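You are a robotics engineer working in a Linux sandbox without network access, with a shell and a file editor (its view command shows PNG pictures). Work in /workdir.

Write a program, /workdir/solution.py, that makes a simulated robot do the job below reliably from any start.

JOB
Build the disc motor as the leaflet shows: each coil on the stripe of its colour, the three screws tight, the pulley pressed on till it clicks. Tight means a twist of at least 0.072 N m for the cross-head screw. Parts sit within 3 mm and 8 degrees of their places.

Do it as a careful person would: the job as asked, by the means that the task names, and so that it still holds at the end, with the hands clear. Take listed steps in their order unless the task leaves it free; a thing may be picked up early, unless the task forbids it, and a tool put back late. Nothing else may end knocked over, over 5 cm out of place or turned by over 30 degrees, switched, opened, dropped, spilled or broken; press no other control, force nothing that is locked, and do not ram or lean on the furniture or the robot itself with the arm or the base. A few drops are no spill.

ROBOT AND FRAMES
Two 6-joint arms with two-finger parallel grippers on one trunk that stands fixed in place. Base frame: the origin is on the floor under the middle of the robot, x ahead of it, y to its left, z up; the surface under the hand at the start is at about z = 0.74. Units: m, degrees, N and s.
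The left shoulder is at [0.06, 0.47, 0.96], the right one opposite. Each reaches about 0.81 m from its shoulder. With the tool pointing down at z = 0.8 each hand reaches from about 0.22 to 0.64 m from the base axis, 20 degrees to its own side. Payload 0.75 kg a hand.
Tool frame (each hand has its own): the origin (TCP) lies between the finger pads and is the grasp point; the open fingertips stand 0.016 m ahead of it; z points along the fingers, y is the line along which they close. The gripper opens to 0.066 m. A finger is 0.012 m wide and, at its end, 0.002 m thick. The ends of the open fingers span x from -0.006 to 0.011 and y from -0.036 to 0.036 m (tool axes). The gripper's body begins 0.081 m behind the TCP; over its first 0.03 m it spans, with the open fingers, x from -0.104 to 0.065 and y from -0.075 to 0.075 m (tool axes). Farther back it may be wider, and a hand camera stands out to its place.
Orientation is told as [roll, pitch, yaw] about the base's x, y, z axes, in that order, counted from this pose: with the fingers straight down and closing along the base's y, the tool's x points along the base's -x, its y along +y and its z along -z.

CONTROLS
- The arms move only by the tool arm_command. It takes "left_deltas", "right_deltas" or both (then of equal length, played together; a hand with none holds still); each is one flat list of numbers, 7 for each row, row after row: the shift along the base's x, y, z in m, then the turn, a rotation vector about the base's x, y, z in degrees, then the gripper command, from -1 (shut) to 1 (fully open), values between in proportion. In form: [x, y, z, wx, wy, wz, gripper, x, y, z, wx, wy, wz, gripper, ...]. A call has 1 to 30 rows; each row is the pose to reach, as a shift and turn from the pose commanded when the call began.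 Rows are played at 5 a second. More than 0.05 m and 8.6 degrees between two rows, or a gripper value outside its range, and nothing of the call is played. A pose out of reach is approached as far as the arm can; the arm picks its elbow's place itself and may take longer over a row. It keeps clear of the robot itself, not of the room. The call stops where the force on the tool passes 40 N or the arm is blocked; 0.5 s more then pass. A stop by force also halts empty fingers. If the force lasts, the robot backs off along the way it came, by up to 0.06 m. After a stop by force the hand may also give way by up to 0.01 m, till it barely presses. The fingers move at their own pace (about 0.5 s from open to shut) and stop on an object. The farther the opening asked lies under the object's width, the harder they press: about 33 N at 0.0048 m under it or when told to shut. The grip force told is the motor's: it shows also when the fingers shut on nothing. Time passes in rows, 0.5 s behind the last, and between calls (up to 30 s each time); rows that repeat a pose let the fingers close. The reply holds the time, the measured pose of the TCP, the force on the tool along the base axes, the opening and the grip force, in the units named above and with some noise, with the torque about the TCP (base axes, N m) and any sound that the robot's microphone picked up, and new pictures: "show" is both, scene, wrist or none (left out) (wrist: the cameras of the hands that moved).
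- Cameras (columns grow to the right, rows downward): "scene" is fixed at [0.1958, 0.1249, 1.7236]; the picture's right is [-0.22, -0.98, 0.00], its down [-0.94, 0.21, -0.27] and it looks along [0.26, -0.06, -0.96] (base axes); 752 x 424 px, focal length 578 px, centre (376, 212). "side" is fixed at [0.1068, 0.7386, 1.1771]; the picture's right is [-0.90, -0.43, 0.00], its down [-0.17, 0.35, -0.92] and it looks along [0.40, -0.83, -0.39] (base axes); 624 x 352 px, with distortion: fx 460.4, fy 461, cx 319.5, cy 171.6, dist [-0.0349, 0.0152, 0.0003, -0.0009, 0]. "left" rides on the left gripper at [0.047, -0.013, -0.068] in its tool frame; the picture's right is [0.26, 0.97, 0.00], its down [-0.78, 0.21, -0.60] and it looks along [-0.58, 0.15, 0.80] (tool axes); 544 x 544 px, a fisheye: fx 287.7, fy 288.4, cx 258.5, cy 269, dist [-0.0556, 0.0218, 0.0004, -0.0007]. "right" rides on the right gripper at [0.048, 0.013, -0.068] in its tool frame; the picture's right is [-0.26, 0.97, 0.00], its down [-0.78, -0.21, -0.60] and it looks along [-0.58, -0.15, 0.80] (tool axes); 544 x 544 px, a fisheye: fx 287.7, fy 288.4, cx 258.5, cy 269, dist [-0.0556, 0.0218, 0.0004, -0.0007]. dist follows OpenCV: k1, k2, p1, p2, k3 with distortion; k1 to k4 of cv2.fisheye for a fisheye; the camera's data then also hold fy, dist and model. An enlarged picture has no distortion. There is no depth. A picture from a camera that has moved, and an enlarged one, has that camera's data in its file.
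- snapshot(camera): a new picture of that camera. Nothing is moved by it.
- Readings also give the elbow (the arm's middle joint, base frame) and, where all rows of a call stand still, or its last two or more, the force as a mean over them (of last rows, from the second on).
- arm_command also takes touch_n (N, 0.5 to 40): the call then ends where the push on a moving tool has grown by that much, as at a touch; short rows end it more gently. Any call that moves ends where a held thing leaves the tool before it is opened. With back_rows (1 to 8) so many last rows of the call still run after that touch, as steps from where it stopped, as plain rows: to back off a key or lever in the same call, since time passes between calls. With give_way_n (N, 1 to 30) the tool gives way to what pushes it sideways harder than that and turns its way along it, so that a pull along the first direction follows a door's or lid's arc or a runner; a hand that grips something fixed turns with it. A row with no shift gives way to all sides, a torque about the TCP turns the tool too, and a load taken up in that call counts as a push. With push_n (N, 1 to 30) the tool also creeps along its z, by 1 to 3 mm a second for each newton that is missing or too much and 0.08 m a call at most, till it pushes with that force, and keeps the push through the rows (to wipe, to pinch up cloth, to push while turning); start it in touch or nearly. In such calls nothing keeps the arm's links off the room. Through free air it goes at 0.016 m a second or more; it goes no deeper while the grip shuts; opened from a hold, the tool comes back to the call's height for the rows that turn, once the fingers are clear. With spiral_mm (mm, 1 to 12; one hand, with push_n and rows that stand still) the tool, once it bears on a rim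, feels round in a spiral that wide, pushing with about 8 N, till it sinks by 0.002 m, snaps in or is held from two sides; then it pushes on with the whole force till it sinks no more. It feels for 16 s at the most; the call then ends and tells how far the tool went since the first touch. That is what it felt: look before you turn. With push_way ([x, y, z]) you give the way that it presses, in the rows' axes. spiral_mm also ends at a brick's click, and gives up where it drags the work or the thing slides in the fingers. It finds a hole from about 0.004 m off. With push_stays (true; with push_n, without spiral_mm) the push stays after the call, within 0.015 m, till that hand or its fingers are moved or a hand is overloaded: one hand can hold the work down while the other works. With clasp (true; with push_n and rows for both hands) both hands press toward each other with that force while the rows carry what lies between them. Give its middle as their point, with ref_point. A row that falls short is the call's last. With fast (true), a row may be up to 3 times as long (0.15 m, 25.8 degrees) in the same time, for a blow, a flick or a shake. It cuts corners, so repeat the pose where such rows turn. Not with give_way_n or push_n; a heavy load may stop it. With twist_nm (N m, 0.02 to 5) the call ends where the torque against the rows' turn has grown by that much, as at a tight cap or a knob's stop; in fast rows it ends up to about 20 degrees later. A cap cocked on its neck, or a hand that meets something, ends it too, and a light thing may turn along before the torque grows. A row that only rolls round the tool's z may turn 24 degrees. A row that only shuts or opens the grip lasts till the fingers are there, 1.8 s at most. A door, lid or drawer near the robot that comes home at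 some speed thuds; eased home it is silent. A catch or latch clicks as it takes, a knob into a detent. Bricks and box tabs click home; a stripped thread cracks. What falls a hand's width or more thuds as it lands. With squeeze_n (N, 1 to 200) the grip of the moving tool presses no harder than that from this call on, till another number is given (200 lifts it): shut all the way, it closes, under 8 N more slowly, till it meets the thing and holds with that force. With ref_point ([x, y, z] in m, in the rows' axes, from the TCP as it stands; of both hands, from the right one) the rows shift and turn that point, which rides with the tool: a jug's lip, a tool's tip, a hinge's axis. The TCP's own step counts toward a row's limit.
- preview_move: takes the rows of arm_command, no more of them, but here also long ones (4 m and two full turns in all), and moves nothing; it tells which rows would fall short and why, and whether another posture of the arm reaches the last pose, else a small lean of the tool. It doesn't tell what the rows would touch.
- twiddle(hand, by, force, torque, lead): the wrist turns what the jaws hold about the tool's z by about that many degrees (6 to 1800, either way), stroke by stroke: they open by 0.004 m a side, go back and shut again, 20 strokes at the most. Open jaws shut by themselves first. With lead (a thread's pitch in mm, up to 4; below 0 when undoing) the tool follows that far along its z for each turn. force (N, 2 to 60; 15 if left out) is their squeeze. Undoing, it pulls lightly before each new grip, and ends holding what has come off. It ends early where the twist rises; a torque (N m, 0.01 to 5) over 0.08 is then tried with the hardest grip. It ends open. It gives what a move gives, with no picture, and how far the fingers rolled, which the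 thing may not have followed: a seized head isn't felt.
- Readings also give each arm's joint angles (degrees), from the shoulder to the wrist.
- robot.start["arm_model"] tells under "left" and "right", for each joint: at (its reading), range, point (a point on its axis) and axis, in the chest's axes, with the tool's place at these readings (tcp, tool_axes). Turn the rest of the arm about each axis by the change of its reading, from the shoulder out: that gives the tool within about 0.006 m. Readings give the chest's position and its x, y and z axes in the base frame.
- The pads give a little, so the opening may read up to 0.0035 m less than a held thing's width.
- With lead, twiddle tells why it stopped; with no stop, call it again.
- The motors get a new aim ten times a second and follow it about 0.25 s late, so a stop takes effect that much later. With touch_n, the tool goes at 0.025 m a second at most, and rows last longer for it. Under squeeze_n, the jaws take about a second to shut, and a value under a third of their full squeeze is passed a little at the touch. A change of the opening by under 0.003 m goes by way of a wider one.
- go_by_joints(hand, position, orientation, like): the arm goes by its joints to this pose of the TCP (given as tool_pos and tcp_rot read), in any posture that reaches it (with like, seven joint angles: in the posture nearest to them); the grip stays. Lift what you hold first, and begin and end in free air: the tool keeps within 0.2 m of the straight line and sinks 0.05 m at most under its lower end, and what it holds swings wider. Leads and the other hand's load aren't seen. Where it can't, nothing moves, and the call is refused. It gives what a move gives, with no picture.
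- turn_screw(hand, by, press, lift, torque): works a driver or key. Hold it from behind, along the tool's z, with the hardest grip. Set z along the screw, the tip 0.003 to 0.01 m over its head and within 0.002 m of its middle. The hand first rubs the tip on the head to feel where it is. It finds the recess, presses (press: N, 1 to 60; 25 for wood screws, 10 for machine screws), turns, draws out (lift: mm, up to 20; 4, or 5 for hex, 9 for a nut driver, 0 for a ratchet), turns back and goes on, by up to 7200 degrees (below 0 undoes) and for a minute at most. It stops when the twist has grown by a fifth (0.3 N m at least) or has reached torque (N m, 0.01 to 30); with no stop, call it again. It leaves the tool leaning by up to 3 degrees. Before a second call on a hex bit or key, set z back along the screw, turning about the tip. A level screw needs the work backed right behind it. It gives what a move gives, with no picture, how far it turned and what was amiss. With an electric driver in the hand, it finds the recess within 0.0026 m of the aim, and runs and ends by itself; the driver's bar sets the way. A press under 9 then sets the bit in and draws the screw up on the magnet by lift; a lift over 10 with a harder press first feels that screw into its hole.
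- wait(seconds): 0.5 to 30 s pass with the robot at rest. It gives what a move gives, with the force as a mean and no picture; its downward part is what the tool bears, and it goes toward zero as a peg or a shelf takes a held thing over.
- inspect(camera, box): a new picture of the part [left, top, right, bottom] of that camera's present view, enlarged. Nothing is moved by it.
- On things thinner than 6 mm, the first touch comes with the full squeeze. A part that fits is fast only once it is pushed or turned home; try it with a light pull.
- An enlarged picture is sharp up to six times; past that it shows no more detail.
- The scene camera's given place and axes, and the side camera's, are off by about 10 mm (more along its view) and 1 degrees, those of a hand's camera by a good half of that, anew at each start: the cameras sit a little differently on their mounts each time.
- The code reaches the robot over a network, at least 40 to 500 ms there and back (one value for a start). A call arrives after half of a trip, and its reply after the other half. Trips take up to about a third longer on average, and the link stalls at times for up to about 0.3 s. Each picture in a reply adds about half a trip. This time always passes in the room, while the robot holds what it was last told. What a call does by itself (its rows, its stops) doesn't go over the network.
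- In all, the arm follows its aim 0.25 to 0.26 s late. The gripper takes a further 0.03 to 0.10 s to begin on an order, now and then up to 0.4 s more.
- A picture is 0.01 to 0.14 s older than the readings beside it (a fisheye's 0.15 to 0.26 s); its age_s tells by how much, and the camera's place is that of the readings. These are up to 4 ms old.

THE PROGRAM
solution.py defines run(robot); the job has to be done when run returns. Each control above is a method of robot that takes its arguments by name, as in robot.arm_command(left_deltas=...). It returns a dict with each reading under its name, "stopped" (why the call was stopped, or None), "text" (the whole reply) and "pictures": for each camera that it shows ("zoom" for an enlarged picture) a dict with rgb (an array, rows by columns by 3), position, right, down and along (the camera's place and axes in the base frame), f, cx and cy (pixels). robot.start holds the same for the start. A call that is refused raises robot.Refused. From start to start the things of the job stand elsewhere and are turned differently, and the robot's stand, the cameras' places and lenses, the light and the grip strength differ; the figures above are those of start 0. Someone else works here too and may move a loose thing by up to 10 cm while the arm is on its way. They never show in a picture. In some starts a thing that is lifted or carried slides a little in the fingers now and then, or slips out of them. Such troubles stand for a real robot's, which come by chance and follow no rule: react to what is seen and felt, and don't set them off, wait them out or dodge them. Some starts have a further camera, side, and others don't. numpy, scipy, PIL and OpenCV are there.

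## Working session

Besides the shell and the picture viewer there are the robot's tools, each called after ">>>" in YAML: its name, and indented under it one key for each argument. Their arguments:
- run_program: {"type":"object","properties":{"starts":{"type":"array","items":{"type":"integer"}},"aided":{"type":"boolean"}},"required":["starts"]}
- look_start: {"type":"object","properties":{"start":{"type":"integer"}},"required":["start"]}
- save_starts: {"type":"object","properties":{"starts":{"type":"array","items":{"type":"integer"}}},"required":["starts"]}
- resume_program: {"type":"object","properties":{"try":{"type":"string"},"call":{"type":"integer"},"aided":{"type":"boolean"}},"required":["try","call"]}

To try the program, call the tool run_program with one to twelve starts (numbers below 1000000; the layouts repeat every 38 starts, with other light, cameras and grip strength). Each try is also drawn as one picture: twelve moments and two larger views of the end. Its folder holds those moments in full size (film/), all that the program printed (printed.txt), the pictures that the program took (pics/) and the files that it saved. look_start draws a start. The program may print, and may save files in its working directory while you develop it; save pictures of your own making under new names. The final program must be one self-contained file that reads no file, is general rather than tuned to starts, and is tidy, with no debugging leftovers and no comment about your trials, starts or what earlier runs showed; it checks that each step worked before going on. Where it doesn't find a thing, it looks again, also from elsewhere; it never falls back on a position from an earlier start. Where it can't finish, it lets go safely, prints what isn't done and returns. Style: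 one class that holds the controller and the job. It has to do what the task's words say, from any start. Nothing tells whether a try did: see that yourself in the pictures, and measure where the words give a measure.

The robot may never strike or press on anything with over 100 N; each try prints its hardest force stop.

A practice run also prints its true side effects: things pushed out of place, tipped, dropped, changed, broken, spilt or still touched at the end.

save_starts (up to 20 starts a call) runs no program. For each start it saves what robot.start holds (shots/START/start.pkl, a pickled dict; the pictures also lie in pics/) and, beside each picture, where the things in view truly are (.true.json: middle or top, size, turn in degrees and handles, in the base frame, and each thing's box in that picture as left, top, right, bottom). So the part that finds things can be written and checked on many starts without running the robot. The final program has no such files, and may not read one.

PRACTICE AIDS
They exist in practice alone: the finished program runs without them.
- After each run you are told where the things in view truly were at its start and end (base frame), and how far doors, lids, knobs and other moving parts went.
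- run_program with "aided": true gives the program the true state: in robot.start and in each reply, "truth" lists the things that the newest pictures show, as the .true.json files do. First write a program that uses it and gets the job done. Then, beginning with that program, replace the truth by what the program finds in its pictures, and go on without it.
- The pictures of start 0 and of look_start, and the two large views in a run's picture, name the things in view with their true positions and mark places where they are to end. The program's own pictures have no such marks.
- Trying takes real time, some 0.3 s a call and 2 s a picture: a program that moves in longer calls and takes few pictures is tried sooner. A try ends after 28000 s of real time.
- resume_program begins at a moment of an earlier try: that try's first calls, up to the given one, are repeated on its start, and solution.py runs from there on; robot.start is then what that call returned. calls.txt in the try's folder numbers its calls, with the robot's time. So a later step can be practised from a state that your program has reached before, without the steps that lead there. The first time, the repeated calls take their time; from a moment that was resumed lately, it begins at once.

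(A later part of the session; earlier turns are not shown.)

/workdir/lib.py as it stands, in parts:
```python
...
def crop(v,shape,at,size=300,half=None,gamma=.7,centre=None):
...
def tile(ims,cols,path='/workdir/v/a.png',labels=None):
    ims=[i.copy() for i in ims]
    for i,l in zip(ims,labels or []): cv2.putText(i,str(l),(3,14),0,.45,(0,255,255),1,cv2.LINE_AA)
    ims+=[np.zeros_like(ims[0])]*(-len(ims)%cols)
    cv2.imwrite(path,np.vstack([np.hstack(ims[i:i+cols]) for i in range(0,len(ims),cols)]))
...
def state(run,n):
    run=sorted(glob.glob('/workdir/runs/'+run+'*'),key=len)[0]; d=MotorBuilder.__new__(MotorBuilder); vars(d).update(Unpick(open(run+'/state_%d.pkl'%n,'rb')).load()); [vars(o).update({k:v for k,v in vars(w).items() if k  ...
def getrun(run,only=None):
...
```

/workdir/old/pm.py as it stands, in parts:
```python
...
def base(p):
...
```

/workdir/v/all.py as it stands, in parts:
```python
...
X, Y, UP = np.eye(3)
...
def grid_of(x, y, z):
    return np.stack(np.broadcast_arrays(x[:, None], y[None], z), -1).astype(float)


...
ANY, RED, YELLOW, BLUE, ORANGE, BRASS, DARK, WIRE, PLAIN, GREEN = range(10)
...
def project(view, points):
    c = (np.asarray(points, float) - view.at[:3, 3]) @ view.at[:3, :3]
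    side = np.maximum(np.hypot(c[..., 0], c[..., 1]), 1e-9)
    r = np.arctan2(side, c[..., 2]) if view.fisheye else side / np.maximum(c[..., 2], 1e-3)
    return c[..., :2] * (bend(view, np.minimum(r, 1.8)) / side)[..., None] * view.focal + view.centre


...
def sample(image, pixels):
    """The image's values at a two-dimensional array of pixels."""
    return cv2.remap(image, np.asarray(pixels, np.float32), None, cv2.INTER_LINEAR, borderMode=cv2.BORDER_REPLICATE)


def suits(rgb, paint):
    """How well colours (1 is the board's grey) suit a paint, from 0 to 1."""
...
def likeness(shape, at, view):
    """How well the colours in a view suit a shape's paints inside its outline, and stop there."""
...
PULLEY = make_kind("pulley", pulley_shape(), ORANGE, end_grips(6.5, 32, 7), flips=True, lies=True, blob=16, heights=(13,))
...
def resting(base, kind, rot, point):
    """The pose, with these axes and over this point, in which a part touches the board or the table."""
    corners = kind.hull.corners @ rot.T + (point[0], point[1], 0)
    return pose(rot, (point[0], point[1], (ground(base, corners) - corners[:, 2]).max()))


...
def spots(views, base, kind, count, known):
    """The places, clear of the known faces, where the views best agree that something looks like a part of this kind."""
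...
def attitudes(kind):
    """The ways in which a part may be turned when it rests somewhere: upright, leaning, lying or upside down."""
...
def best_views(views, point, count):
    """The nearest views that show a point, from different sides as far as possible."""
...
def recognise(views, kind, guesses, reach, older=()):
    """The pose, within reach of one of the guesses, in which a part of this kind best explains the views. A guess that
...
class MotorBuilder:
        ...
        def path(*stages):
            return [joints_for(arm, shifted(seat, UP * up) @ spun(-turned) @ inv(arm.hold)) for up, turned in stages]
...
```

```bash
cd /workdir; cat lib.py; cat v/z6.py; cat v/y6.py; cat src/e_set.py; tail -20 runs/038_start55/notes.txt
```

```text
import os
os.environ.setdefault('OMP_NUM_THREADS','1'); os.environ.setdefault('OPENBLAS_NUM_THREADS','1')
import glob,json,pickle,sys,time
_s=''.join(open(_f).read() for _f in sorted(glob.glob('/workdir/src/[a-y]_*.py'))); open('/workdir/v/all.py','w').write(_s); exec(compile(_s,'/workdir/v/all.py','exec'))
np.set_printoptions(precision=2,suppress=True,linewidth=170)
def load(path,white=(100,105,108)):
    path=path[:-4] if path.endswith('.png') else path
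    c=json.load(open(path+'.json')); c['rgb']=cv2.imread(path+'.png')[...,::-1]
    v=make_view(c,np.array(white,float)); v.raw=c['rgb']; return v
def draw(v,shape,at,img=None,sc=1,gamma=1):
    if img is None: img=cv2.resize(((getattr(v,'raw',v.rgb)[...,::-1]/255.)**gamma*255).astype('u1'),None,fx=sc,fy=sc,interpolation=cv2.INTER_CUBIC)
    t=trace(shape,at,v,3,1500)
    if t:
      for p,s in zip(t.pixels,pulls(t,at,1.)[0].max(1)):
        cv2.circle(img,tuple((((p+.5)*sc-.5)*16).astype(int)),10,(0,255,0) if s>0.3 else (255,0,255),-1,cv2.LINE_AA,4)
    return img
def crop(v,shape,at,size=300,half=None,gamma=.7,centre=None):
    p=project(v,apply(at,shape.ends[:,0])); c=(p.max(0)+p.min(0))/2 if centre is None else project(v,centre); h=half or max(20,(p.max(0)-p.min(0)).max()*.7)
    sc=size/2/h; M=np.array([[sc,0,size/2-c[0]*sc],[0,sc,size/2-c[1]*sc]])
    img=cv2.warpAffine(((getattr(v,'raw',v.rgb)[...,::-1]/255.)**gamma*255).astype('u1'),M,(size,size),flags=cv2.INTER_CUBIC)
    t=trace(shape,at,v,3,500)
    if t:
      for q,s in zip(t.pixels,pulls(t,at,1.)[0].max(1)):
        cv2.circle(img,tuple(((M@np.r_[q,1])*16).astype(int)),9,(0,255,0) if s>0.3 else (255,0,255),-1,cv2.LINE_AA,4)
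    return img
def tile(ims,cols,path='/workdir/v/a.png',labels=None):
    ims=[i.copy() for i in ims]
    for i,l in zip(ims,labels or []): cv2.putText(i,str(l),(3,14),0,.45,(0,255,255),1,cv2.LINE_AA)
    ims+=[np.zeros_like(ims[0])]*(-len(ims)%cols)
    cv2.imwrite(path,np.vstack([np.hstack(ims[i:i+cols]) for i in range(0,len(ims),cols)]))
DEG=np.array([1,1,1,57.296,57.296,57.296])
def bundle(build,p,fixed,groups,searches=(8,5,3,3),firm=firmness(20,10),wd=0.3):
    """groups: list of [views, pose]; fits the dimensions p"""
    names=[k for k in p if k not in fixed]; p=dict(p); n=len(names); poses=[g[1] for g in groups]
    for srch in searches:
        s=build(p); poses=[fit(s,a,g[0],firm,(srch/10,),600,g[1]).at for a,g in zip(poses,groups)]
        D=[(build({**p,k:p[k]+0.01}).ends-s.ends)/0.01 for k in names]
        N=n+6*len(groups); x=np.zeros(N); T=[]
        for i,(g,a) in enumerate(zip(groups,poses)):
            for v in g[0]:
                t=trace(s,a,v,srch,600)
                if not t: continue
                S=slopes(t,a); J=np.zeros((len(S),N)); J[:,n+6*i:n+6*i+6]=S
                for j,d in enumerate(D): J[:,j]=(((d[t.edge,0]*(1-t.share[:,None])+d[t.edge,1]*t.share[:,None])@a[:3,:3].T)*S[:,:3]).sum(1)
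                T.append((t,J))
        for sp in np.geomspace(srch/2,0.8,8):
            H=np.zeros((N,N)); H[:n,:n]=np.eye(n)*wd; H[n:,n:]=np.kron(np.eye(len(groups)),firm); g=-H@x
            for t,J in T:
                m=t.found-(J@x)[:,None]; pu=t.strength*np.exp(-.5*(m/sp)**2); to=pu.sum(1); W=J.T/(to+.15)/sp**2
                H+=W*to@J; g+=W@(pu*m).sum(1)
            x+=np.linalg.solve(H,g)
        for j,k in enumerate(names): p[k]+=x[j]
        poses=[nudge(a,x[n+6*i:n+6*i+6]) for i,a in enumerate(poses)]
    sd=np.sqrt(np.diag(np.linalg.inv(H)))
    print(' '.join(f'{k}={p[k]:.2f}({sd[j]:.2f})' for j,k in enumerate(names)))
    return p,poses

ALLKINDS={k.name:k for k in KIT}
class Unpick(pickle.Unpickler):
    def persistent_load(self,p): return ALLKINDS[p[1]] if p[0]=='kind' else cv2.imdecode(np.frombuffer(p[1],'u1'),1).astype(np.float32)
def state(run,n):
    run=sorted(glob.glob('/workdir/runs/'+run+'*'),key=len)[0]; d=MotorBuilder.__new__(MotorBuilder); vars(d).update(Unpick(open(run+'/state_%d.pkl'%n,'rb')).load()); [vars(o).update({k:v for k,v in vars(w).items() if k not in ('thing','fast','cross','bitten','turned','run') or k not in vars(o)}) for o,w in zip(sum(d.steps,[]),sum(leaflet_steps(d.stripes),[]))]; d.driver=d.things[0]; vars(d).setdefault('holder',make_slot('the holder', DRIVER, DRIVER.homes[0], 43, 12, mouth=holder_shape())); d.note=lambda *a:print(*[round(float(x),2) if isinstance(x,(float,np.floating)) else x for x in a]); return d
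def getrun(run,only=None):
    run=sorted(glob.glob('/workdir/runs/'+run+'*'),key=len)[0]; L=Record(**Unpick(open(run+'/log.pkl','rb')).load()); L.dir=run
    files=[f for f in sorted(glob.glob(run+'/pics/*.png'),key=lambda f:int(f.split('/')[-1].split('_')[0])) if '/000_' not in f]
    L.views=[]
    for s,f in zip(L.shots,files[len(files)-len(L.shots):]):
        if only and s['n'] not in only: continue
        v=Record(**s); v.raw=cv2.imread(f)[...,::-1]; v.rgb=cv2.GaussianBlur(v.raw.astype(np.float32),(0,0),.8); v.file=f
        v.arm=[a for a in L.arms if a.hand==s['hand']][0]; L.views.append(v)
    return L
def truth(start):
    T=[]
    for f in sorted(glob.glob(f'/workdir/shots/{start}/pics/*.true.json')):
        J=json.load(open(f))
        for t in (J if isinstance(J,list) else J.get('things',[])):
            if not any(t['name']==u['name'] and t['centre']==u['centre'] for u in T): T.append(t)
    return T
def base_of(start):
    T=truth(start)
    for key,d in (('board',(-30,0)),('plate',(41,-190)),('screwdriver',(-115,-239))):
        for t in T:
            if key in t['name']: return np.array([t['centre'][0]*1000-d[0],t['centre'][1]*1000-d[1],749])
def plot(series,size=(330,260),title=''):
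    im=np.full((size[1],size[0],3),255,'u1'); A=np.concatenate([np.c_[x,y] for x,y in series]); lo,hi=A.min(0),A.max(0); hi=np.maximum(hi,lo+1e-6)
    f=lambda p:((p-lo)/(hi-lo)*(size[0]-50,-(size[1]-45))+(40,size[1]-20))
    for (x,y),c in zip(series,[(200,0,0),(0,0,200),(0,140,0),(0,140,200),(140,0,140),(0,0,0)]*9):
        P=f(np.c_[x,y]).astype(np.int32); cv2.polylines(im,[P],False,c,1,cv2.LINE_AA); [cv2.circle(im,tuple(map(int,p)),2,c,-1) for p in P]
    for t,p in (('%.2f'%lo[0],(35,size[1]-4)),('%.2f'%hi[0],(size[0]-45,size[1]-4)),('%.2f'%lo[1],(0,size[1]-20)),('%.2f'%hi[1],(0,30)),(title,(60,14))): cv2.putText(im,t,p,0,.4,(0,0,0),1,cv2.LINE_AA)
    return im
KINDS=(('red coil', COILS[RED]), ('yellow coil', COILS[YELLOW]), ('blue coil', COILS[BLUE]), ('bearing', BEARING), ('sleeve', SLEEVE),('pulley', PULLEY), ('head screw', SCREW), ('rotor', ROTOR), ('plate', PLATE))
def true_parts(start):
    b=base_of(start); out=[]
    for t in truth(start):
        k=next((k for key,k in KINDS if key in t['name']),None)
        if k: out.append(Record(kind=k,c=np.array(t['centre'])*1000-b,yaw=t['yaw'],tilt=t['tilt']))
    return out
SET=(1,5,8,9,13,14,16,19,21,22)
exec(open('/workdir/lib.py').read())
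L=getrun('038_start60',range(0,12)); print(L.base.round(2),[ (v.n,v.hand,v.white) for v in L.views])
ims=[draw(v,joined(base_shape(),board_shape()),L.base) for v in L.views[:2]]
L=getrun('038_start55',range(0,56)); p=np.array([392,-207,757.]); V=best_views(L.views,p,2); print([a.white for a in L.arms])
for v in V: ims.append(crop(v,PULLEY.shape,spun(0,p),544,half=70,gamma=1))
tile(ims,2)
import re,sys
T={41:(-85,-99,-20),42:(154,161,156),44:(177,135,159),45:(-4,95,64),46:(61,-104,37),50:(-87,83,-84),51:(-163,44,-21),52:(144,-98,46),53:(94,131,-132),124:(-16,81,156),143:(144,-171,155)}
wrap=lambda d,p:(d+p/2)%p-p/2
for s,t in T.items():
    down=[];cur=None;meas={}
    for l in open('runs/037_start%d/notes.txt'%s):
        w=l.split()
        if len(w)>7 and w[2]=='screw' and w[-1]=='2': down.append((float(w[5]),float(w[7])))
        if len(w)>3 and w[2]=='BITE': cur=int(w[6])//120
        if len(w)>3 and w[2]=='cross': meas.setdefault(cur,[]).append(float(w[3]))
        if len(w)>3 and w[2]=='PLAN' and w[3]=='driver': pitch=w[-1]
    print(s,pitch[:4],' | '.join('run %d down %5.1f first %+5.1f true turn %5.1f last err %+5.1f'%(d[1],d[0],wrap(meas[k][0]-d[0],90),wrap(d[0]-t[k]-20,90)+20,wrap(meas[k][-1]-t[k],90)) for k,d in enumerate(down)))
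# ---------------------------------------------------------------------------------------------------- the parts


FLIP = pose(turn(X, 180))


def make_grip(way, point, width, depth, cost=0.0):
    """The fingers close on a point of a part, along its y turned by way, and their tips reach that deep past it. A point
    under the part's middle is taken from below."""
    down = FINGERS_DOWN if point[2] > 0 else np.eye(3)
    return Record(at=pose(turn(UP, way) @ down, point), width=width, depth=depth, cost=cost)


def end_grips(height, width, *depths):
    return [make_grip(0, (0, 0, side * height), width, depth, k) for side in (1, -1) for k, depth in enumerate(depths)]


def holding(grip, pitch, slant=0, twist=0):
    """The tool's pose in the part's frame, pitched about the line along which the fingers close. The part comes round
    from a slant or a twist of that line as they shut."""
    return grip.at @ pose(turn(UP, twist) @ turn(X, slant) @ turn(Y, pitch)) @ pose(None, UP * grip.depth - TIP)


def make_kind(name, shape, paint, grips, **traits):
    """A kind of part. It fits its place again after a turn by period (0: by any angle) and, if it flips, upside down.
    It shows as a blob of some radius at one of some heights, in its homes or loose; it may lean, lie, and be spun in ways
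    that look different. Let go at a tilt of up to rights, it falls upright. Taken up, it has to rise straight through
    some heights."""
    corners = shape.faces.reshape(-1, 3)
    usual = dict(period=0, flips=False, lies=False, lean=28, spins=(0,), heights=(9,), homes=(), sure=0.42, pitches=60, rights=33,
                 rises=(0,))
    return Record(name=name, shape=shape, paint=paint, grips=grips, dots=dots(shape, 2.5), foot=corners[:, 2].min(),
                  hull=hull(np.unique(corners.round(2), axis=0)), top=corners[:, 2].max(),
                  radius=np.linalg.norm(corners, axis=1).max(), **{**usual, **traits})


COIL_GRIPS = [make_grip(way, (0, 0, height), width, 8, cost) for height in (8.6, -8.6)
              for way, width, cost in ((0, 23.8, 0), (90, 26, 0.3), (50, 27.9, 1.5), (130, 27.9, 1.5))]
COILS = {paint: make_kind(name + " coil", coil_shape(paint), paint, COIL_GRIPS, period=180, lies=True, spins=(0, 45, 90, 135),
                          blob=13, heights=(12,)) for paint, name in ((RED, "red"), (YELLOW, "yellow"), (BLUE, "blue"))}
BEARING = make_kind("bearing", bearing_shape(), ANY, end_grips(2.5, 30, 2.5, 1), flips=True, lies=True, lean=18, blob=15,
                    homes=[spun(0, (x, 115, 12)) for x in (-65, -125)], pitches=45)
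SLEEVE = make_kind("sleeve", sleeve_shape(), BRASS, end_grips(1.5, 18, 3.5), flips=True, lies=True, blob=9)
PULLEY = make_kind("pulley", pulley_shape(), ORANGE, end_grips(6.5, 32, 7), flips=True, lies=True, blob=16, heights=(13,))
SCREW = make_kind("screw", screw_shape(), ANY, [make_grip(0, (0, 0, 7.6), 9.2, 3), make_grip(0, (0, 0, 7.6), 9.2, 1.2, 1),
                                                make_grip(0, (0, 0, -6), 5, 3, 3)],
                  lies=True, lean=60, blob=6, heights=(4, 16), pitches=85, rights=3)
ROTOR = make_kind("rotor", rotor_shape(), DARK, [make_grip(0, (0, 0, 44), 7.6, 6)], lean=24, spins=(0, 22), blob=50,
                  heights=(31,), homes=[spun(0, (-90, 214.5, 38))], pitches=55, rights=3)
PLATE = make_kind("plate", plate_shape(), ANY, [make_grip(way, (38, 0, 2.7), 15.8, 4) for way in (0, 180)], period=120, lean=7,
                  spins=range(0, 120, 20), blob=30, heights=(7,), homes=[spun(0, (25, -190, 14))], sure=0.3, pitches=45, rights=8)
DRIVER = make_kind("screwdriver", driver_shape(), ANY, [make_grip(way, (0, 0, 28), width, 10, cost) for way, width, cost in
                                                       ((0, 32.2, 0), (90, 35.5, 1), (45, 36.5, 5), (135, 36.5, 5))],
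                   period=180, lies=True, lean=4, blob=17, heights=(90, 16), homes=[spun(9.5, (-115, -235, 48))], rights=-1,
                   rises=(0, 60))
KIT = [DRIVER, ROTOR, PLATE, BEARING, BEARING, PULLEY, *COILS.values(), *COILS.values(), SLEEVE, SCREW, SCREW, SCREW]


def make_slot(name, kind, seat, entry, until, hover=12, mouth=None):
    """A part's place in the base's frame. The part enters it entry higher, is brought to hover over that, and may be let
    go until higher than its place. A narrow one is found by the shape round its mouth."""
    return Record(name=name, kind=kind, seat=seat, entry=entry, until=until, hover=hover, mouth=mouth, thing=None, run=0.0,
                  cross=None, bitten=False, turned=0.0, fast=False)


THREAD = 2180  # degrees by which a screw turns from where its thread takes to where its head bears


def leaflet_steps(stripes):
    """The places of the parts, step by step."""
    return [[make_slot("the lower bearing", BEARING, spun(0, UP * 11.5), 5, 3)],
            [make_slot("the %s at %d degrees" % (COILS[paint].name, way), COILS[paint], spun(way + 90, polar(38, way, 21.3)), 18.3, 5)
             for way, paint in zip(CORES, stripes)],
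            [make_slot("the rotor", ROTOR, spun(0, UP * 38.3), 9, 2)],
            [make_slot("the sleeve", SLEEVE, spun(0, UP * 56.2), 41.6, 12)],
            [make_slot("the plate", PLATE, spun(0, UP * 60), 3, 1, 33)],
            [make_slot("the screw at %d degrees" % way, SCREW, spun(way, polar(64, way, 60)), 15.9, 9, mouth=post_top_shape())
             for way in POSTS],
            [make_slot("the upper bearing", BEARING, spun(0, UP * 68.1), 27.7, 4.4)],
            [make_slot("the pulley", PULLEY, spun(0, UP * 83.5), 15.8, 3)]]


def right_way_up(kind, at, up=UP):
    return at @ FLIP if kind.flips and at[:3, 2] @ up < 0 else at


def turns(kind):
    return range(0, 360, kind.period or 15)


def lined_up(kind, seat, at):
    """Of the poses in which a part fits a seat, the one that is turned least from its present pose."""
    local = inv(seat) @ at
    yaw = heading(swing(local[:3, 2], UP) @ local[:3, 0])
    return seat @ spun(yaw - wrap(yaw, kind.period) if kind.period else yaw)


def resting(base, kind, rot, point):
    """The pose, with these axes and over this point, in which a part touches the board or the table."""
    corners = kind.hull.corners @ rot.T + (point[0], point[1], 0)
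    return pose(rot, (point[0], point[1], (ground(base, corners) - corners[:, 2]).max()))


def flattened(at):
    """The nearest pose in which a part stands or lies flat."""
    axis = at[:3, 2]
    return pose(swing(axis, axis * (UP if abs(axis[2]) > 0.7 else (1, 1, 0))) @ at[:3, :3], at[:3, 3])


def settled(base, kind, at):
    """The pose that a part falls into when it is let go on the ground."""
    return resting(base, kind, flattened(right_way_up(kind, at))[:3, :3], at[:3, 3])


def misfit(kind, at, seat):
    """How high a part is over its seat, how far beside it, and by how many degrees it is turned from it."""
    d = offset(at, lined_up(kind, seat, at))
    return d[2], math.hypot(d[0], d[1]), math.degrees(np.linalg.norm(d[3:]))


During handling of the above exception, another exception occurred:

Traceback (most recent call last):
  File "solution.py", line 2293, in run
    experiment(d)
    ~~~~~~~~~~^^^
  File "solution.py", line 2313, in experiment
    d.build()
    ~~~~~~~^^
  File "solution.py", line 2194, in build
    self.complete(slots)
    ~~~~~~~~~~~~~^^^^^^^
  File "solution.py", line 2174, in complete
    self.advance(slots)
    ~~~~~~~~~~~~^^^^^^^
  File "solution.py", line 2271, in advance
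    if os.path.exists('/workdir/STOP') or time.time() > self.until: raise KeyboardInterrupt('stopped by hand')
                                                                    ^^^^^^^^^^^^^^^^^^^^^^^^^^^^^^^^^^^^^^^^^^
KeyboardInterrupt: stopped by hand
```

```bash
cd /workdir; sed -i 's/^T=.*/T={54:(-52,-149,-101),55:(-52,164,-59),56:(-157,-74,101),57:(147,149,128),58:(-2,-46,-105),59:(135,111,-24),61:(-23,-124,-117),62:(48,123,-114),63:(149,17,153),71:(-124,-8,75)}/; s/037_start/038_start/' v/y6.py; python3 v/y6.py
cat > v/z7.py <<'E'
exec(open('/workdir/lib.py').read())
L=getrun('038_start55',range(0,56)); p=np.array([392,-207,757.]); V=best_views(L.views,p,3)
print(len(L.views),[v.white for v in V])
for v in V:
    pts=p+grid_of(np.array([-9,0,9.]),np.array([-9,9.]),6); rgb=sample(v.rgb,project(v,pts)).reshape(-1,3); print(rgb.round(),suits(rgb/v.white,ORANGE), np.median(v.rgb.reshape(-1,3),0))
d=state('038_start55',0) if os.path.exists('runs/038_start55/state_0.pkl') else None
print([ (x-L.base[:3,3]).round() for x in spots(L.views,L.base,PULLEY,3,np.zeros((0,3,3)))])
f=recognise(V,PULLEY,[resting(L.base,PULLEY,r,p) for r in attitudes(PULLEY)],8); print(f.score,f.at,[likeness(PULLEY.shape,f.at,v) for v in V])
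E
python3 v/z7.py; ls runs/038_start55 | head -30; grep -n found runs/038_start55/notes.txt | head -20
```

```text
54 20.0 run 2191 down -27.0 first  +0.0 true turn  25.0 last err  -5.0 | run 2176 down -33.0 first  +0.0 true turn  26.0 last err  -2.5 | run 2179 down  15.0 first  +0.0 true turn  26.0 last err  -4.0
55 25.0 run 2167 down -18.0 first  +0.0 true turn  34.0 last err  +7.0 | run 2260 down  19.5 first  -1.5 true turn  35.5 last err  +5.5 | run 2170 down -22.5 first  -3.0 true turn  36.5 last err  +5.0
56 20.0 run 2176 down -33.0 first  -4.5 true turn  34.0 last err  +2.5 | run 2196 down -45.0 first  +0.0 true turn  29.0 last err  +2.0 | run 2203 down  39.0 first  +1.5 true turn  28.0 last err  +4.0
57 20.0 run 2175 down   0.0 first  +1.5 true turn  33.0 last err  +6.0 | run 2175 down   3.0 first  +0.0 true turn  34.0 last err  +7.0 | run 2173 down -16.5 first  -1.5 true turn  35.5 last err  +5.5
58 20.0 run 2211 down  25.5 first  +1.5 true turn  27.5 last err  +2.0 | run 2215 down -18.0 first  +0.0 true turn  28.0 last err  +1.0 | run 2182 down  15.0 first  -1.5 true turn  30.0 last err  +0.0
59 20.0 run 2173 down -19.5 first  +3.0 true turn  25.5 last err  +1.5 | run 2182 down -37.5 first  -3.0 true turn  31.5 last err  +0.0 | run 2170 down   7.5 first  -3.0 true turn  31.5 last err  +1.5
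61 20.0 run 2203 down   3.0 first  +3.0 true turn  26.0 last err  +0.5 | run 2235 down  -1.5 first  -4.5 true turn  32.5 last err  -0.5 | run 2181 down   1.5 first  +0.0 true turn  28.5 last err  +3.0
62 20.0 run 2173 down -18.0 first  +1.5 true turn  24.0 last err  -3.0 | run 2173 down -30.0 first  -1.5 true turn  27.0 last err  -3.0 | run 2176 down   3.0 first  -1.5 true turn  27.0 last err  -1.5
63 30.0 run 2175 down   0.0 first  +0.0 true turn  31.0 last err  +1.0 | run 2170 down -39.0 first  -3.0 true turn  34.0 last err  +4.0 | run 2241 down   4.5 first  +0.0 true turn  31.5 last err  +3.0
71 20.0 run 2197 down  -1.5 first  -1.5 true turn  32.5 last err  +2.5 | run 2209 down  24.0 first  -1.5 true turn  32.0 last err  +2.0 | run 2184 down  15.0 first  +1.5 true turn  30.0 last err  +0.0
16 [array([176.64, 177.38, 165.07], dtype=float32), array([176.64, 177.38, 165.07], dtype=float32), array([176.64, 177.38, 165.07], dtype=float32)]
[[255. 168.  93.]
 [139. 140. 130.]
 [254. 172. 100.]
 [144. 143. 132.]
 [249. 160.  91.]
 [162. 163. 153.]] [0.81 0.   0.68 0.   0.92 0.  ] [135.4  147.02 131.81]
[[245. 135.  53.]
 [133. 134. 124.]
 [249. 138.  54.]
 [135. 136. 125.]
 [252. 142.  60.]
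 [139. 141. 130.]] [1. 0. 1. 0. 1. 0.] [ 64.46 115.43  99.43]
[[255. 206. 151.]
 [173. 174. 164.]
 [255. 210. 156.]
 [188. 190. 179.]
 [244. 209. 165.]
 [199. 201. 189.]] [0. 0. 0. 0. 0. 0.] [ 70.08 123.52 105.39]
[array([ -75., -138.,    0.]), array([263.,  63.,  -9.]), array([289., -18.,  -9.])]
0.419040766601539 [[   0.99    0.13    0.04  388.63]
 [  -0.13    0.99    0.02 -227.88]
 [  -0.03   -0.02    1.    750.45]
 [   0.      0.      0.      1.  ]] [np.float64(0.7411415855402963), np.float64(0.8131252142696104), np.float64(0.13819369485149194)]
calls.txt
film
film.png
log.pkl
notes.txt
pic0.pkl
pics
printed.txt
solution.py
state_1003.pkl
state_1079.pkl
state_109.pkl
state_1103.pkl
state_1129.pkl
state_1157.pkl
state_1185.pkl
state_1213.pkl
state_1241.pkl
state_125.pkl
state_1269.pkl
state_1297.pkl
state_164.pkl
state_180.pkl
state_210.pkl
state_226.pkl
state_255.pkl
state_271.pkl
state_355.pkl
state_372.pkl
state_406.pkl
41:55 t96 found screwdriver [-115. -235.   48.] [-0.  0.  1.]
42:55 t96 found rotor [ 10. 324.  22.] [-0. -0.  1.]
43:55 t96 found plate [  25. -190.   13.] [0. 0. 1.]
44:55 t96 found bearing [-125.  115.   12.] [ 0. -0.  1.]
45:55 t96 found bearing [-65. 115.  12.] [-0.  0.  1.]
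46:55 t96 found red coil [ 42. 110.  10.] [0. 0. 1.]
47:55 t96 found red coil [-108.  315.    2.] [0. 0. 1.]
48:55 t96 found yellow coil [109. 337.   1.] [-0. -0.  1.]
49:55 t96 found yellow coil [-180.  121.    6.] [-0.43 -0.03  0.9 ]
50:55 t96 found blue coil [ 29. 235.  10.] [-0. -0.  1.]
51:55 t96 found blue coil [199. 239.   1.] [-0. -0.  1.]
52:55 t96 found sleeve [  11. -116.    6.] [0. 0. 1.]
53:55 t96 found screw [-141.   76.    8.] [ 0. -0.  1.]
54:55 t96 found screw [ -42. -218.   10.] [-0.  0.  1.]
55:55 t96 found screw [-169. -104.   10.] [-0.  0.  1.]
```

```bash
cd /workdir; grep -n "PLAN\|examine\|Setback\|found" runs/038_start65/notes.txt | tail -50 | cut -c1-210; cat src/e_room.py; grep -n "def register" -A16 src/*.py; grep -n "def backed" -A12 src/*.py
```

```text
404:543 t1029 examine 2 screw right 0.16 139 [-0.07  0.44  2.39] [-0.43 -0.47  0.77]
405:543 t1029 examine 0.8 screw right 0.37 139 [-8.64 -7.18 -0.24] [-0.24 -0.2   0.95]
406:543 t1029 examine 3.0 screw right 0.38 113 [-1.03 -5.07 -2.04] [ 0.8  -0.26  0.55]
408:549 t1041 found screw [-85. -18.   4.] [-0.29  0.17  0.94]
410:549 t1041 PLAN screw right 2.92 [-85. -18.   4.] tilt 19 w 9.2 [ 51. -47.  96. -25.  25. -11.] [ 37. -33.  52.  -3.  54.  11.] the screw at 0 degrees
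411:552 t1050 examine 2 screw right 0.38 141 [-1.11 -0.41  7.37] [-0.41 -0.29  0.87]
412:552 t1050 examine 0.8 screw right 0.37 139 [-0.55  0.66  5.92] [-0.39 -0.33  0.86]
413:552 t1050 examine 3.0 screw right 0.38 148 [-1.23 -1.32  7.71] [-0.42 -0.21  0.88]
415:558 t1061 found screw [-82. -17.   6.] [-0.65  0.18  0.74]
417:558 t1061 PLAN screw right 3.19 [-82. -17.   6.] tilt 42 w 9.2 [ 55. -47.  97. -43.  26. -53.] [ 36. -37.  59.   4.  45. -10.] the screw at 0 degrees
418:562 t1073 examine 2 screw right 0.33 161 [ 0.02 -0.11  8.66] [-0.58 -0.2   0.79]
419:562 t1073 examine 0.8 screw right 0.42 140 [-2.63 -0.74  7.41] [-0.24 -0.16  0.96]
420:562 t1073 examine 3.0 screw right 0.44 147 [-3.92 -0.96  4.37] [-0. -0.  1.]
422:562 t1073 PLAN screw right 0.97 [-86. -19.  10.] tilt 0 w 9.2 [ 47. -48.  94.  -6.  27.  16.] [ 37. -33.  52.  -3.  54.  11.] the screw at 0 degrees
423:565 t1081 examine 2 screw right 0.22 127 [-0.58  0.2   0.11] [0. 0. 1.]
424:565 t1081 examine 0.8 screw right 0.32 142 [ 1.2  -0.52  0.68] [ 0. -0.  1.]
425:565 t1081 examine 3.0 screw right 0.37 81 [ 2.42  4.12 -7.8 ] [ 0.96  0.11 -0.26]
427:571 t1096 found screw [98. 15.  9.] [-0.69 -0.54  0.48]
429:571 t1096 PLAN screw right 11.27 [98. 15.  9.] tilt 61 w 9.2 [ 22. -19.  49.  57.  52.  10.] [ 24. -33.  61.  46.  51.  91.] the screw at 0 degrees
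430:574 t1130 examine 2 screw right 0.04 160 [0.61 2.58 1.63] [-0.59 -0.71  0.38]
431:574 t1130 examine 0.8 screw right 0.25 163 [13.54  4.38  0.06] [-0.84 -0.48  0.25]
432:574 t1130 examine 3.0 screw right 0.27 140 [ 6.62  2.47 -0.68] [-0.  0. -1.]
434:580 t1147 found screw [111.  29.   2.] [-0.08 -0.95 -0.3 ]
436:580 t1147 PLAN screw right 53.18 [111.  29.   2.] tilt 107 w 9.2 [ 23. -13.  39.  52.  55. 113.] [  19.  -21.   48.   63.   72. -110.] the screw at 0 degrees
437:583 t1183 examine 2 screw right 0.21 156 [-0.7  -0.24 -0.43] [-0.37 -0.91 -0.18]
438:583 t1183 examine 0.8 screw right 0.33 133 [-2.6   0.42  2.09] [-0.1  -0.92 -0.38]
439:583 t1183 examine 3.0 screw right 0.33 165 [-3.36  0.09 -1.54] [-0.13 -0.81  0.57]
441:590 t1203 found screw [-63.  96.   2.] [-0.76  0.57  0.3 ]
443:590 t1203 SETBACK RuntimeError('no grip is found for the screw') 
445:597 t1248 found screw [-232.  352.   -2.] [ 0.43 -0.66  0.62]
447:597 t1248 PLAN screw right 6.77 [-232.  352.   -2.] tilt 51 w 9.2 [ 70. -11.  35.  40.  23.  37.] [ 38. -39.  66.  -6.  36.  13.] the screw at 0 degrees
448:600 t1255 examine 2 screw right -0.0 153 [ 1.38 -0.42  0.09] [ 0.35 -0.7   0.62]
449:600 t1255 examine 0.8 screw right 0.07 167 [-9.21 -0.14 -0.32] [ 0.27 -0.74  0.62]
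450:600 t1255 examine 3.0 screw right 0.12 143 [-0.71  0.62 -7.02] [0.08 0.99 0.15]
452:608 t1274 found screw [ 91. 286.  -1.] [0.98 0.07 0.17]
454:608 t1274 PLAN screw left 52.21 [ 91. 286.  -1.] tilt 79 w 9.2 [-23. -21.  46. -27.  56.  -8.] [-61. -31.  62.  10.  65.  55.] [-145.  180.    5.]
455:611 t1289 examine 2 screw left 0.15 131 [-1.08  1.63  1.72] [0.98 0.07 0.2 ]
456:611 t1289 examine 0.8 screw left 0.26 142 [ 8.03 -4.18  0.02] [ 0.99 -0.08 -0.1 ]
457:611 t1289 examine 3.0 screw left 0.2 132 [ 6.09 -0.31 -3.23] [0.88 0.23 0.41]
459:617 t1299 found screw [-234.  -55.   -4.] [0.38 0.85 0.36]
461:617 t1299 PLAN screw right 3.73 [-234.  -55.   -4.] tilt 69 w 9.2 [ 62. -30.  71.  -5.  85.  -0.] [ 32. -40.  69.  23.  34. -42.] the screw at 0 degrees
462:622 t1314 examine 2 screw right 0.03 162 [-0.71 -0.61 -0.64] [0.36 0.74 0.56]
463:622 t1314 examine 0.8 screw right 0.11 157 [ 2.1  -3.35 -0.17] [0.12 0.94 0.33]
464:622 t1314 examine 3.0 screw right 0.15 133 [ 2.16 -2.08  4.99] [ 0. -0. -1.]
466:628 t1326 found screw [-162.  291.   -7.] [-0.94 -0.32  0.11]
468:628 t1326 PLAN screw left 71.91 [-162.  291.   -7.] tilt 83 w 9.2 [-53. -54. 116.  21.  10. 101.] [-63. -29.  58.  14.  70.  52.] [-145.  180.    5.]
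469:634 t1368 examine 2 screw left 0.2 132 [ 2.42 -1.73  4.03] [-0.99  0.06  0.11]
470:634 t1368 examine 0.8 screw left 0.28 131 [ 1.53 -7.94 -1.09] [-1.   -0.02 -0.01]
471:634 t1368 examine 3.0 screw left 0.19 132 [ 1.83 -6.71  2.79] [-0.98  0.1   0.15]
473:641 t1384 found screw [-161. -273.    5.] [-0.95 -0.07 -0.3 ]
# ---------------------------------------------------------------------------------------------------- clearance


def hull(points):
    """A convex solid: its corners and the planes of its faces."""
    found = ConvexHull(points)
    return Record(corners=np.asarray(points, float)[found.vertices], planes=np.unique(found.equations.round(4), axis=0))


def dots(shape, step):
    """Points about a step apart on those faces of a shape that don't look down."""
    a, b, c = shape.faces.transpose(1, 0, 2)
    normal = np.cross(b - a, c - a)
    area = np.linalg.norm(normal, axis=1) / 2 * (unit(normal)[:, 2] > -0.9)
    chance = np.random.default_rng(0)
    k = chance.choice(len(area), int(6 * area.sum() / step ** 2), p=area / area.sum())
    u, v = np.sort(chance.random((2, len(k), 1)), axis=0)
    points = np.r_[a, a[k] * u + b[k] * (v - u) + c[k] * (1 - v)]
    return points[np.unique(np.round(points / step), axis=0, return_index=True)[1]]


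def prism(corners, half):
    """A convex solid with these corners in x and z that reaches so far to both sides in y."""
    return hull([(x, y, z) for x, z in corners for y in (-half, half)])


FINGER_END = hull(np.r_[oblong(-1.5, 8.5, 0, 1.8, 16.1), oblong(-17.5, 17.3, 4.5, 21.7, -28)])
FINGER_ROOT = hull(np.r_[oblong(-17.5, 17.3, 4.5, 21.7, -28), oblong(-26, 31, 6, 31, -48), oblong(-24, 28, 6, 36, -84)])
BODY = [prism([(-24, -81), (27, -81), (32, -200), (-32, -200)], 74),
        prism([(24, -72), (57, -66), (66, -78), (52, -91), (24, -88)], 26),
        prism([(-24, -108), (-93, -90), (-107, -114), (-66, -136), (-24, -132)], 27)]


def distance(solid, points):
    """About how far the nearest of the points is from a convex solid; below zero, inside it."""
    return (points @ solid.planes[:, :3].T + solid.planes[:, 3]).max(1).min(initial=99.0)


def clearance(base, obstacles, tool, gap, load=None):
    """How near the fingertips, and how near the rest of the hand or its load, come to the obstacles or the ground."""
    near = apply(inv(tool), obstacles[np.abs(obstacles - tool[:3, 3]).max(1) < 200])
    folded = np.c_[near[:, 0], np.abs(near[:, 1]) - gap / 2, near[:, 2]]

    def above(corners):
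        points = apply(tool, corners)
        return (points[:, 2] - ground(base, points, 1.0)).min()

    def finger(solid):
        corners = solid.corners + (0, gap / 2, 0)
        return min(distance(solid, folded), above(np.r_[corners, corners * (1, -1, 1)]))

    rest = [finger(FINGER_ROOT)] + [min(distance(s, near), above(s.corners)) for s in BODY + ([load] if load else [])]
    return finger(FINGER_END), min(rest)


def cheapest(options, extra, patience):
    """The option that costs least once an extra, which is slow to reckon, is added; the likeliest are tried first."""
    best = Record(cost=math.inf)
    for option in sorted(options, key=lambda option: option.cost)[:patience]:
        if option.cost >= best.cost:
            break
        cost = option.cost + extra(option)
        if cost < best.cost:
            best = Record(**{**vars(option), "cost": cost})
    return best


src/c_arm.py:115:def register(arm, view):
src/c_arm.py-116-    """Places a view of the hand's camera, and the fingers that hide parts of it, by the arm's present calibration."""
src/c_arm.py-117-    view.tool = true_tool(arm, view.q)
src/c_arm.py-118-    view.at, view.white = view.tool @ true_camera(arm) @ view.lens, arm.white
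src/c_arm.py-119-    view.screens = apply(view.tool, finger_shape(view.gap, whole=True).faces)
src/c_arm.py-120-    return view
src/c_arm.py-121-
src/c_arm.py-122-
src/c_arm.py-123-def sighting(view, found, truth, slack, q=None):
src/c_arm.py-124-    """A fitted pose as the camera saw it, weighted by the fit's own spread and a slack on top of it."""
src/c_arm.py-125-    spread = np.linalg.inv(found.info + np.eye(6) * 1e-6) * 4 + np.linalg.inv(slack)
src/c_arm.py-126-    return Record(q=q, seen=view.lens @ inv(view.at) @ found.at, truth=truth, weight=np.linalg.cholesky(np.linalg.inv(spread)).T)
src/c_arm.py-127-
src/c_arm.py-128-
src/m_motion.py:158:    def backed(self, arm, tool, by):
src/m_motion.py-159-        """The tool drawn back along its fingers, or more nearly straight up where the arm can't go that way."""
src/m_motion.py-160-        options = [shifted(tool, by * unit(UP * share - tool[:3, 2] * (1 - share))) for share in (0, 0.3, 0.6, 1)]
src/m_motion.py-161-        return next((option for option in options if freedom(joints_for(arm, option)) > -1), options[-1])
src/m_motion.py-162-
src/m_motion.py-163-    def route(self, arm, goal, gap):
src/m_motion.py-164-        """A fine path of joint readings to a pose, over whatever stands between."""
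src/m_motion.py-165-        start, obstacles, best = tool_of(arm), self.obstacles([arm.held]), None
src/m_motion.py-166-        for height in (0, 810, 840, 870, 900, 940, 990):
src/m_motion.py-167-            corners = [joints(arm, arm.read), self.lifted(arm, start, height), self.lifted(arm, goal, height), joints_for(arm, goal)]
src/m_motion.py-168-            legs = [np.linspace(a, b, 2 + int(np.abs(b - a).max() / 0.035)) for a, b in zip(corners, corners[1:])]
src/m_motion.py-169-            least = min(self.room(arm, true_tool(arm, q), obstacles, gap) for q in legs[1]) if self.base is not None else 99
src/m_motion.py-170-            if best is None or least > best[0] + 1:
```

```bash
cd /workdir; cat > v/z7.py <<'E'
exec(open('/workdir/lib.py').read())
L=getrun('038_start55',list(range(0,56))+list(range(1079,1160))); A=[v for v in L.views if v.n<56]; B=[v for v in L.views if v.n>1000]
print(L.base[:3,3])
ims=[]
for VV in (A,B):
  p=spots(VV,L.base,PULLEY,3,np.zeros((0,3,3)))[0]; V=best_views(VV,p+UP*8,3)
  f=recognise(V,PULLEY,[resting(L.base,PULLEY,r,p) for r in attitudes(PULLEY)],8); print(p,f.score,f.at,[likeness(PULLEY.shape,f.at,v) for v in V])
  ims+=[crop(v,PULLEY.shape,f.at,330,half=50,gamma=1) for v in V]
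  for v in V:
    f=recognise([v],PULLEY,[resting(L.base,PULLEY,r,p) for r in attitudes(PULLEY)],8); print(v.hand,f.score,f.at[:3,3],f.at[:3,2],likeness(PULLEY.shape,f.at,v))
tile(ims,3)
E
python3 v/z7.py; grep -n "screw" runs/038_start65/notes.txt | sed -n 1,60p | cut -c1-200 | grep -v " 2$\|RUN" | tail -28; grep -n "def pulley_shape" -A8 src/d_kit.py
```

```text
[465.41 -80.7  749.  ]
[ 389.95 -218.48  749.  ] 0.45135804927633294 [[   1.     -0.01    0.    388.92]
 [   0.01    1.      0.   -227.17]
 [  -0.     -0.      1.    751.91]
 [   0.      0.      0.      1.  ]] [np.float64(0.72781044290089), np.float64(0.8076074966390112), np.float64(0.13056328221026872)]
right 0.6183351806378476 [ 388.32 -224.11  756.85] [ 0. -0.  1.] 0.7320192596067292
right 0.734595239730399 [ 393.12 -225.71  757.71] [0. 0. 1.] 0.879913838320505
right 0.2572569667664055 [ 380.75 -217.32  772.34] [-0.28  0.2   0.94] 0.19838349158162125
[ 386.14 -222.67  749.  ] 0.3616044988542707 [[   1.     -0.02   -0.    386.77]
 [   0.02    1.     -0.   -223.05]
 [   0.      0.      1.    756.81]
 [   0.      0.      0.      1.  ]] [np.float64(0.002730303107221592), np.float64(0.8989741101334036), np.float64(0.20207974090527855)]
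right 0.0653379292080154 [ 386.77 -222.66  757.15] [-0. -0.  1.] 0.0024166885880465734
right 0.8055807983224841 [ 386.72 -223.5   756.84] [ 0. -0.  1.] 0.9154862037850273
right 0.26565748230960445 [ 381.07 -217.49  771.93] [-0.26  0.22  0.94] 0.19550028105544495
417:558 t1061 PLAN screw right 3.19 [-82. -17.   6.] tilt 42 w 9.2 [ 55. -47.  97. -43.  26. -53.] [ 36. -37.  59.   4.  45. -10.] the screw at 0 degrees
418:562 t1073 examine 2 screw right 0.33 161 [ 0.02 -0.11  8.66] [-0.58 -0.2   0.79]
419:562 t1073 examine 0.8 screw right 0.42 140 [-2.63 -0.74  7.41] [-0.24 -0.16  0.96]
420:562 t1073 examine 3.0 screw right 0.44 147 [-3.92 -0.96  4.37] [-0. -0.  1.]
422:562 t1073 PLAN screw right 0.97 [-86. -19.  10.] tilt 0 w 9.2 [ 47. -48.  94.  -6.  27.  16.] [ 37. -33.  52.  -3.  54.  11.] the screw at 0 degrees
423:565 t1081 examine 2 screw right 0.22 127 [-0.58  0.2   0.11] [0. 0. 1.]
424:565 t1081 examine 0.8 screw right 0.32 142 [ 1.2  -0.52  0.68] [ 0. -0.  1.]
425:565 t1081 examine 3.0 screw right 0.37 81 [ 2.42  4.12 -7.8 ] [ 0.96  0.11 -0.26]
427:571 t1096 found screw [98. 15.  9.] [-0.69 -0.54  0.48]
429:571 t1096 PLAN screw right 11.27 [98. 15.  9.] tilt 61 w 9.2 [ 22. -19.  49.  57.  52.  10.] [ 24. -33.  61.  46.  51.  91.] the screw at 0 degrees
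430:574 t1130 examine 2 screw right 0.04 160 [0.61 2.58 1.63] [-0.59 -0.71  0.38]
431:574 t1130 examine 0.8 screw right 0.25 163 [13.54  4.38  0.06] [-0.84 -0.48  0.25]
432:574 t1130 examine 3.0 screw right 0.27 140 [ 6.62  2.47 -0.68] [-0.  0. -1.]
434:580 t1147 found screw [111.  29.   2.] [-0.08 -0.95 -0.3 ]
436:580 t1147 PLAN screw right 53.18 [111.  29.   2.] tilt 107 w 9.2 [ 23. -13.  39.  52.  55. 113.] [  19.  -21.   48.   63.   72. -110.] the screw at 0 degrees
437:583 t1183 examine 2 screw right 0.21 156 [-0.7  -0.24 -0.43] [-0.37 -0.91 -0.18]
438:583 t1183 examine 0.8 screw right 0.33 133 [-2.6   0.42  2.09] [-0.1  -0.92 -0.38]
439:583 t1183 examine 3.0 screw right 0.33 165 [-3.36  0.09 -1.54] [-0.13 -0.81  0.57]
441:590 t1203 found screw [-63.  96.   2.] [-0.76  0.57  0.3 ]
443:590 t1203 SETBACK RuntimeError('no grip is found for the screw') 
445:597 t1248 found screw [-232.  352.   -2.] [ 0.43 -0.66  0.62]
447:597 t1248 PLAN screw right 6.77 [-232.  352.   -2.] tilt 51 w 9.2 [ 70. -11.  35.  40.  23.  37.] [ 38. -39.  66.  -6.  36.  13.] the screw at 0 degrees
448:600 t1255 examine 2 screw right -0.0 153 [ 1.38 -0.42  0.09] [ 0.35 -0.7   0.62]
449:600 t1255 examine 0.8 screw right 0.07 167 [-9.21 -0.14 -0.32] [ 0.27 -0.74  0.62]
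450:600 t1255 examine 3.0 screw right 0.12 143 [-0.71  0.62 -7.02] [0.08 0.99 0.15]
452:608 t1274 found screw [ 91. 286.  -1.] [0.98 0.07 0.17]
454:608 t1274 PLAN screw left 52.21 [ 91. 286.  -1.] tilt 79 w 9.2 [-23. -21.  46. -27.  56.  -8.] [-61. -31.  62.  10.  65.  55.] [-145.  180.    5.]
455:611 t1289 examine 2 screw left 0.15 131 [-1.08  1.63  1.72] [0.98 0.07 0.2 ]
50:def pulley_shape():
51-    half = [(4, 8), (16, 8), (16, 5), (13.2, 1.2)]
52-    return lathe(half[:1] + [(r, -z) for r, z in half] + half[::-1], ORANGE)
53-
54-
55-HEAD = [(4.52, 5.8), (4.52, 8.2), (4.2, 9.25), (3.65, 9.85), (2.89, 9.85), (0, 7)]
56-
57-
58-def screw_shape():
```

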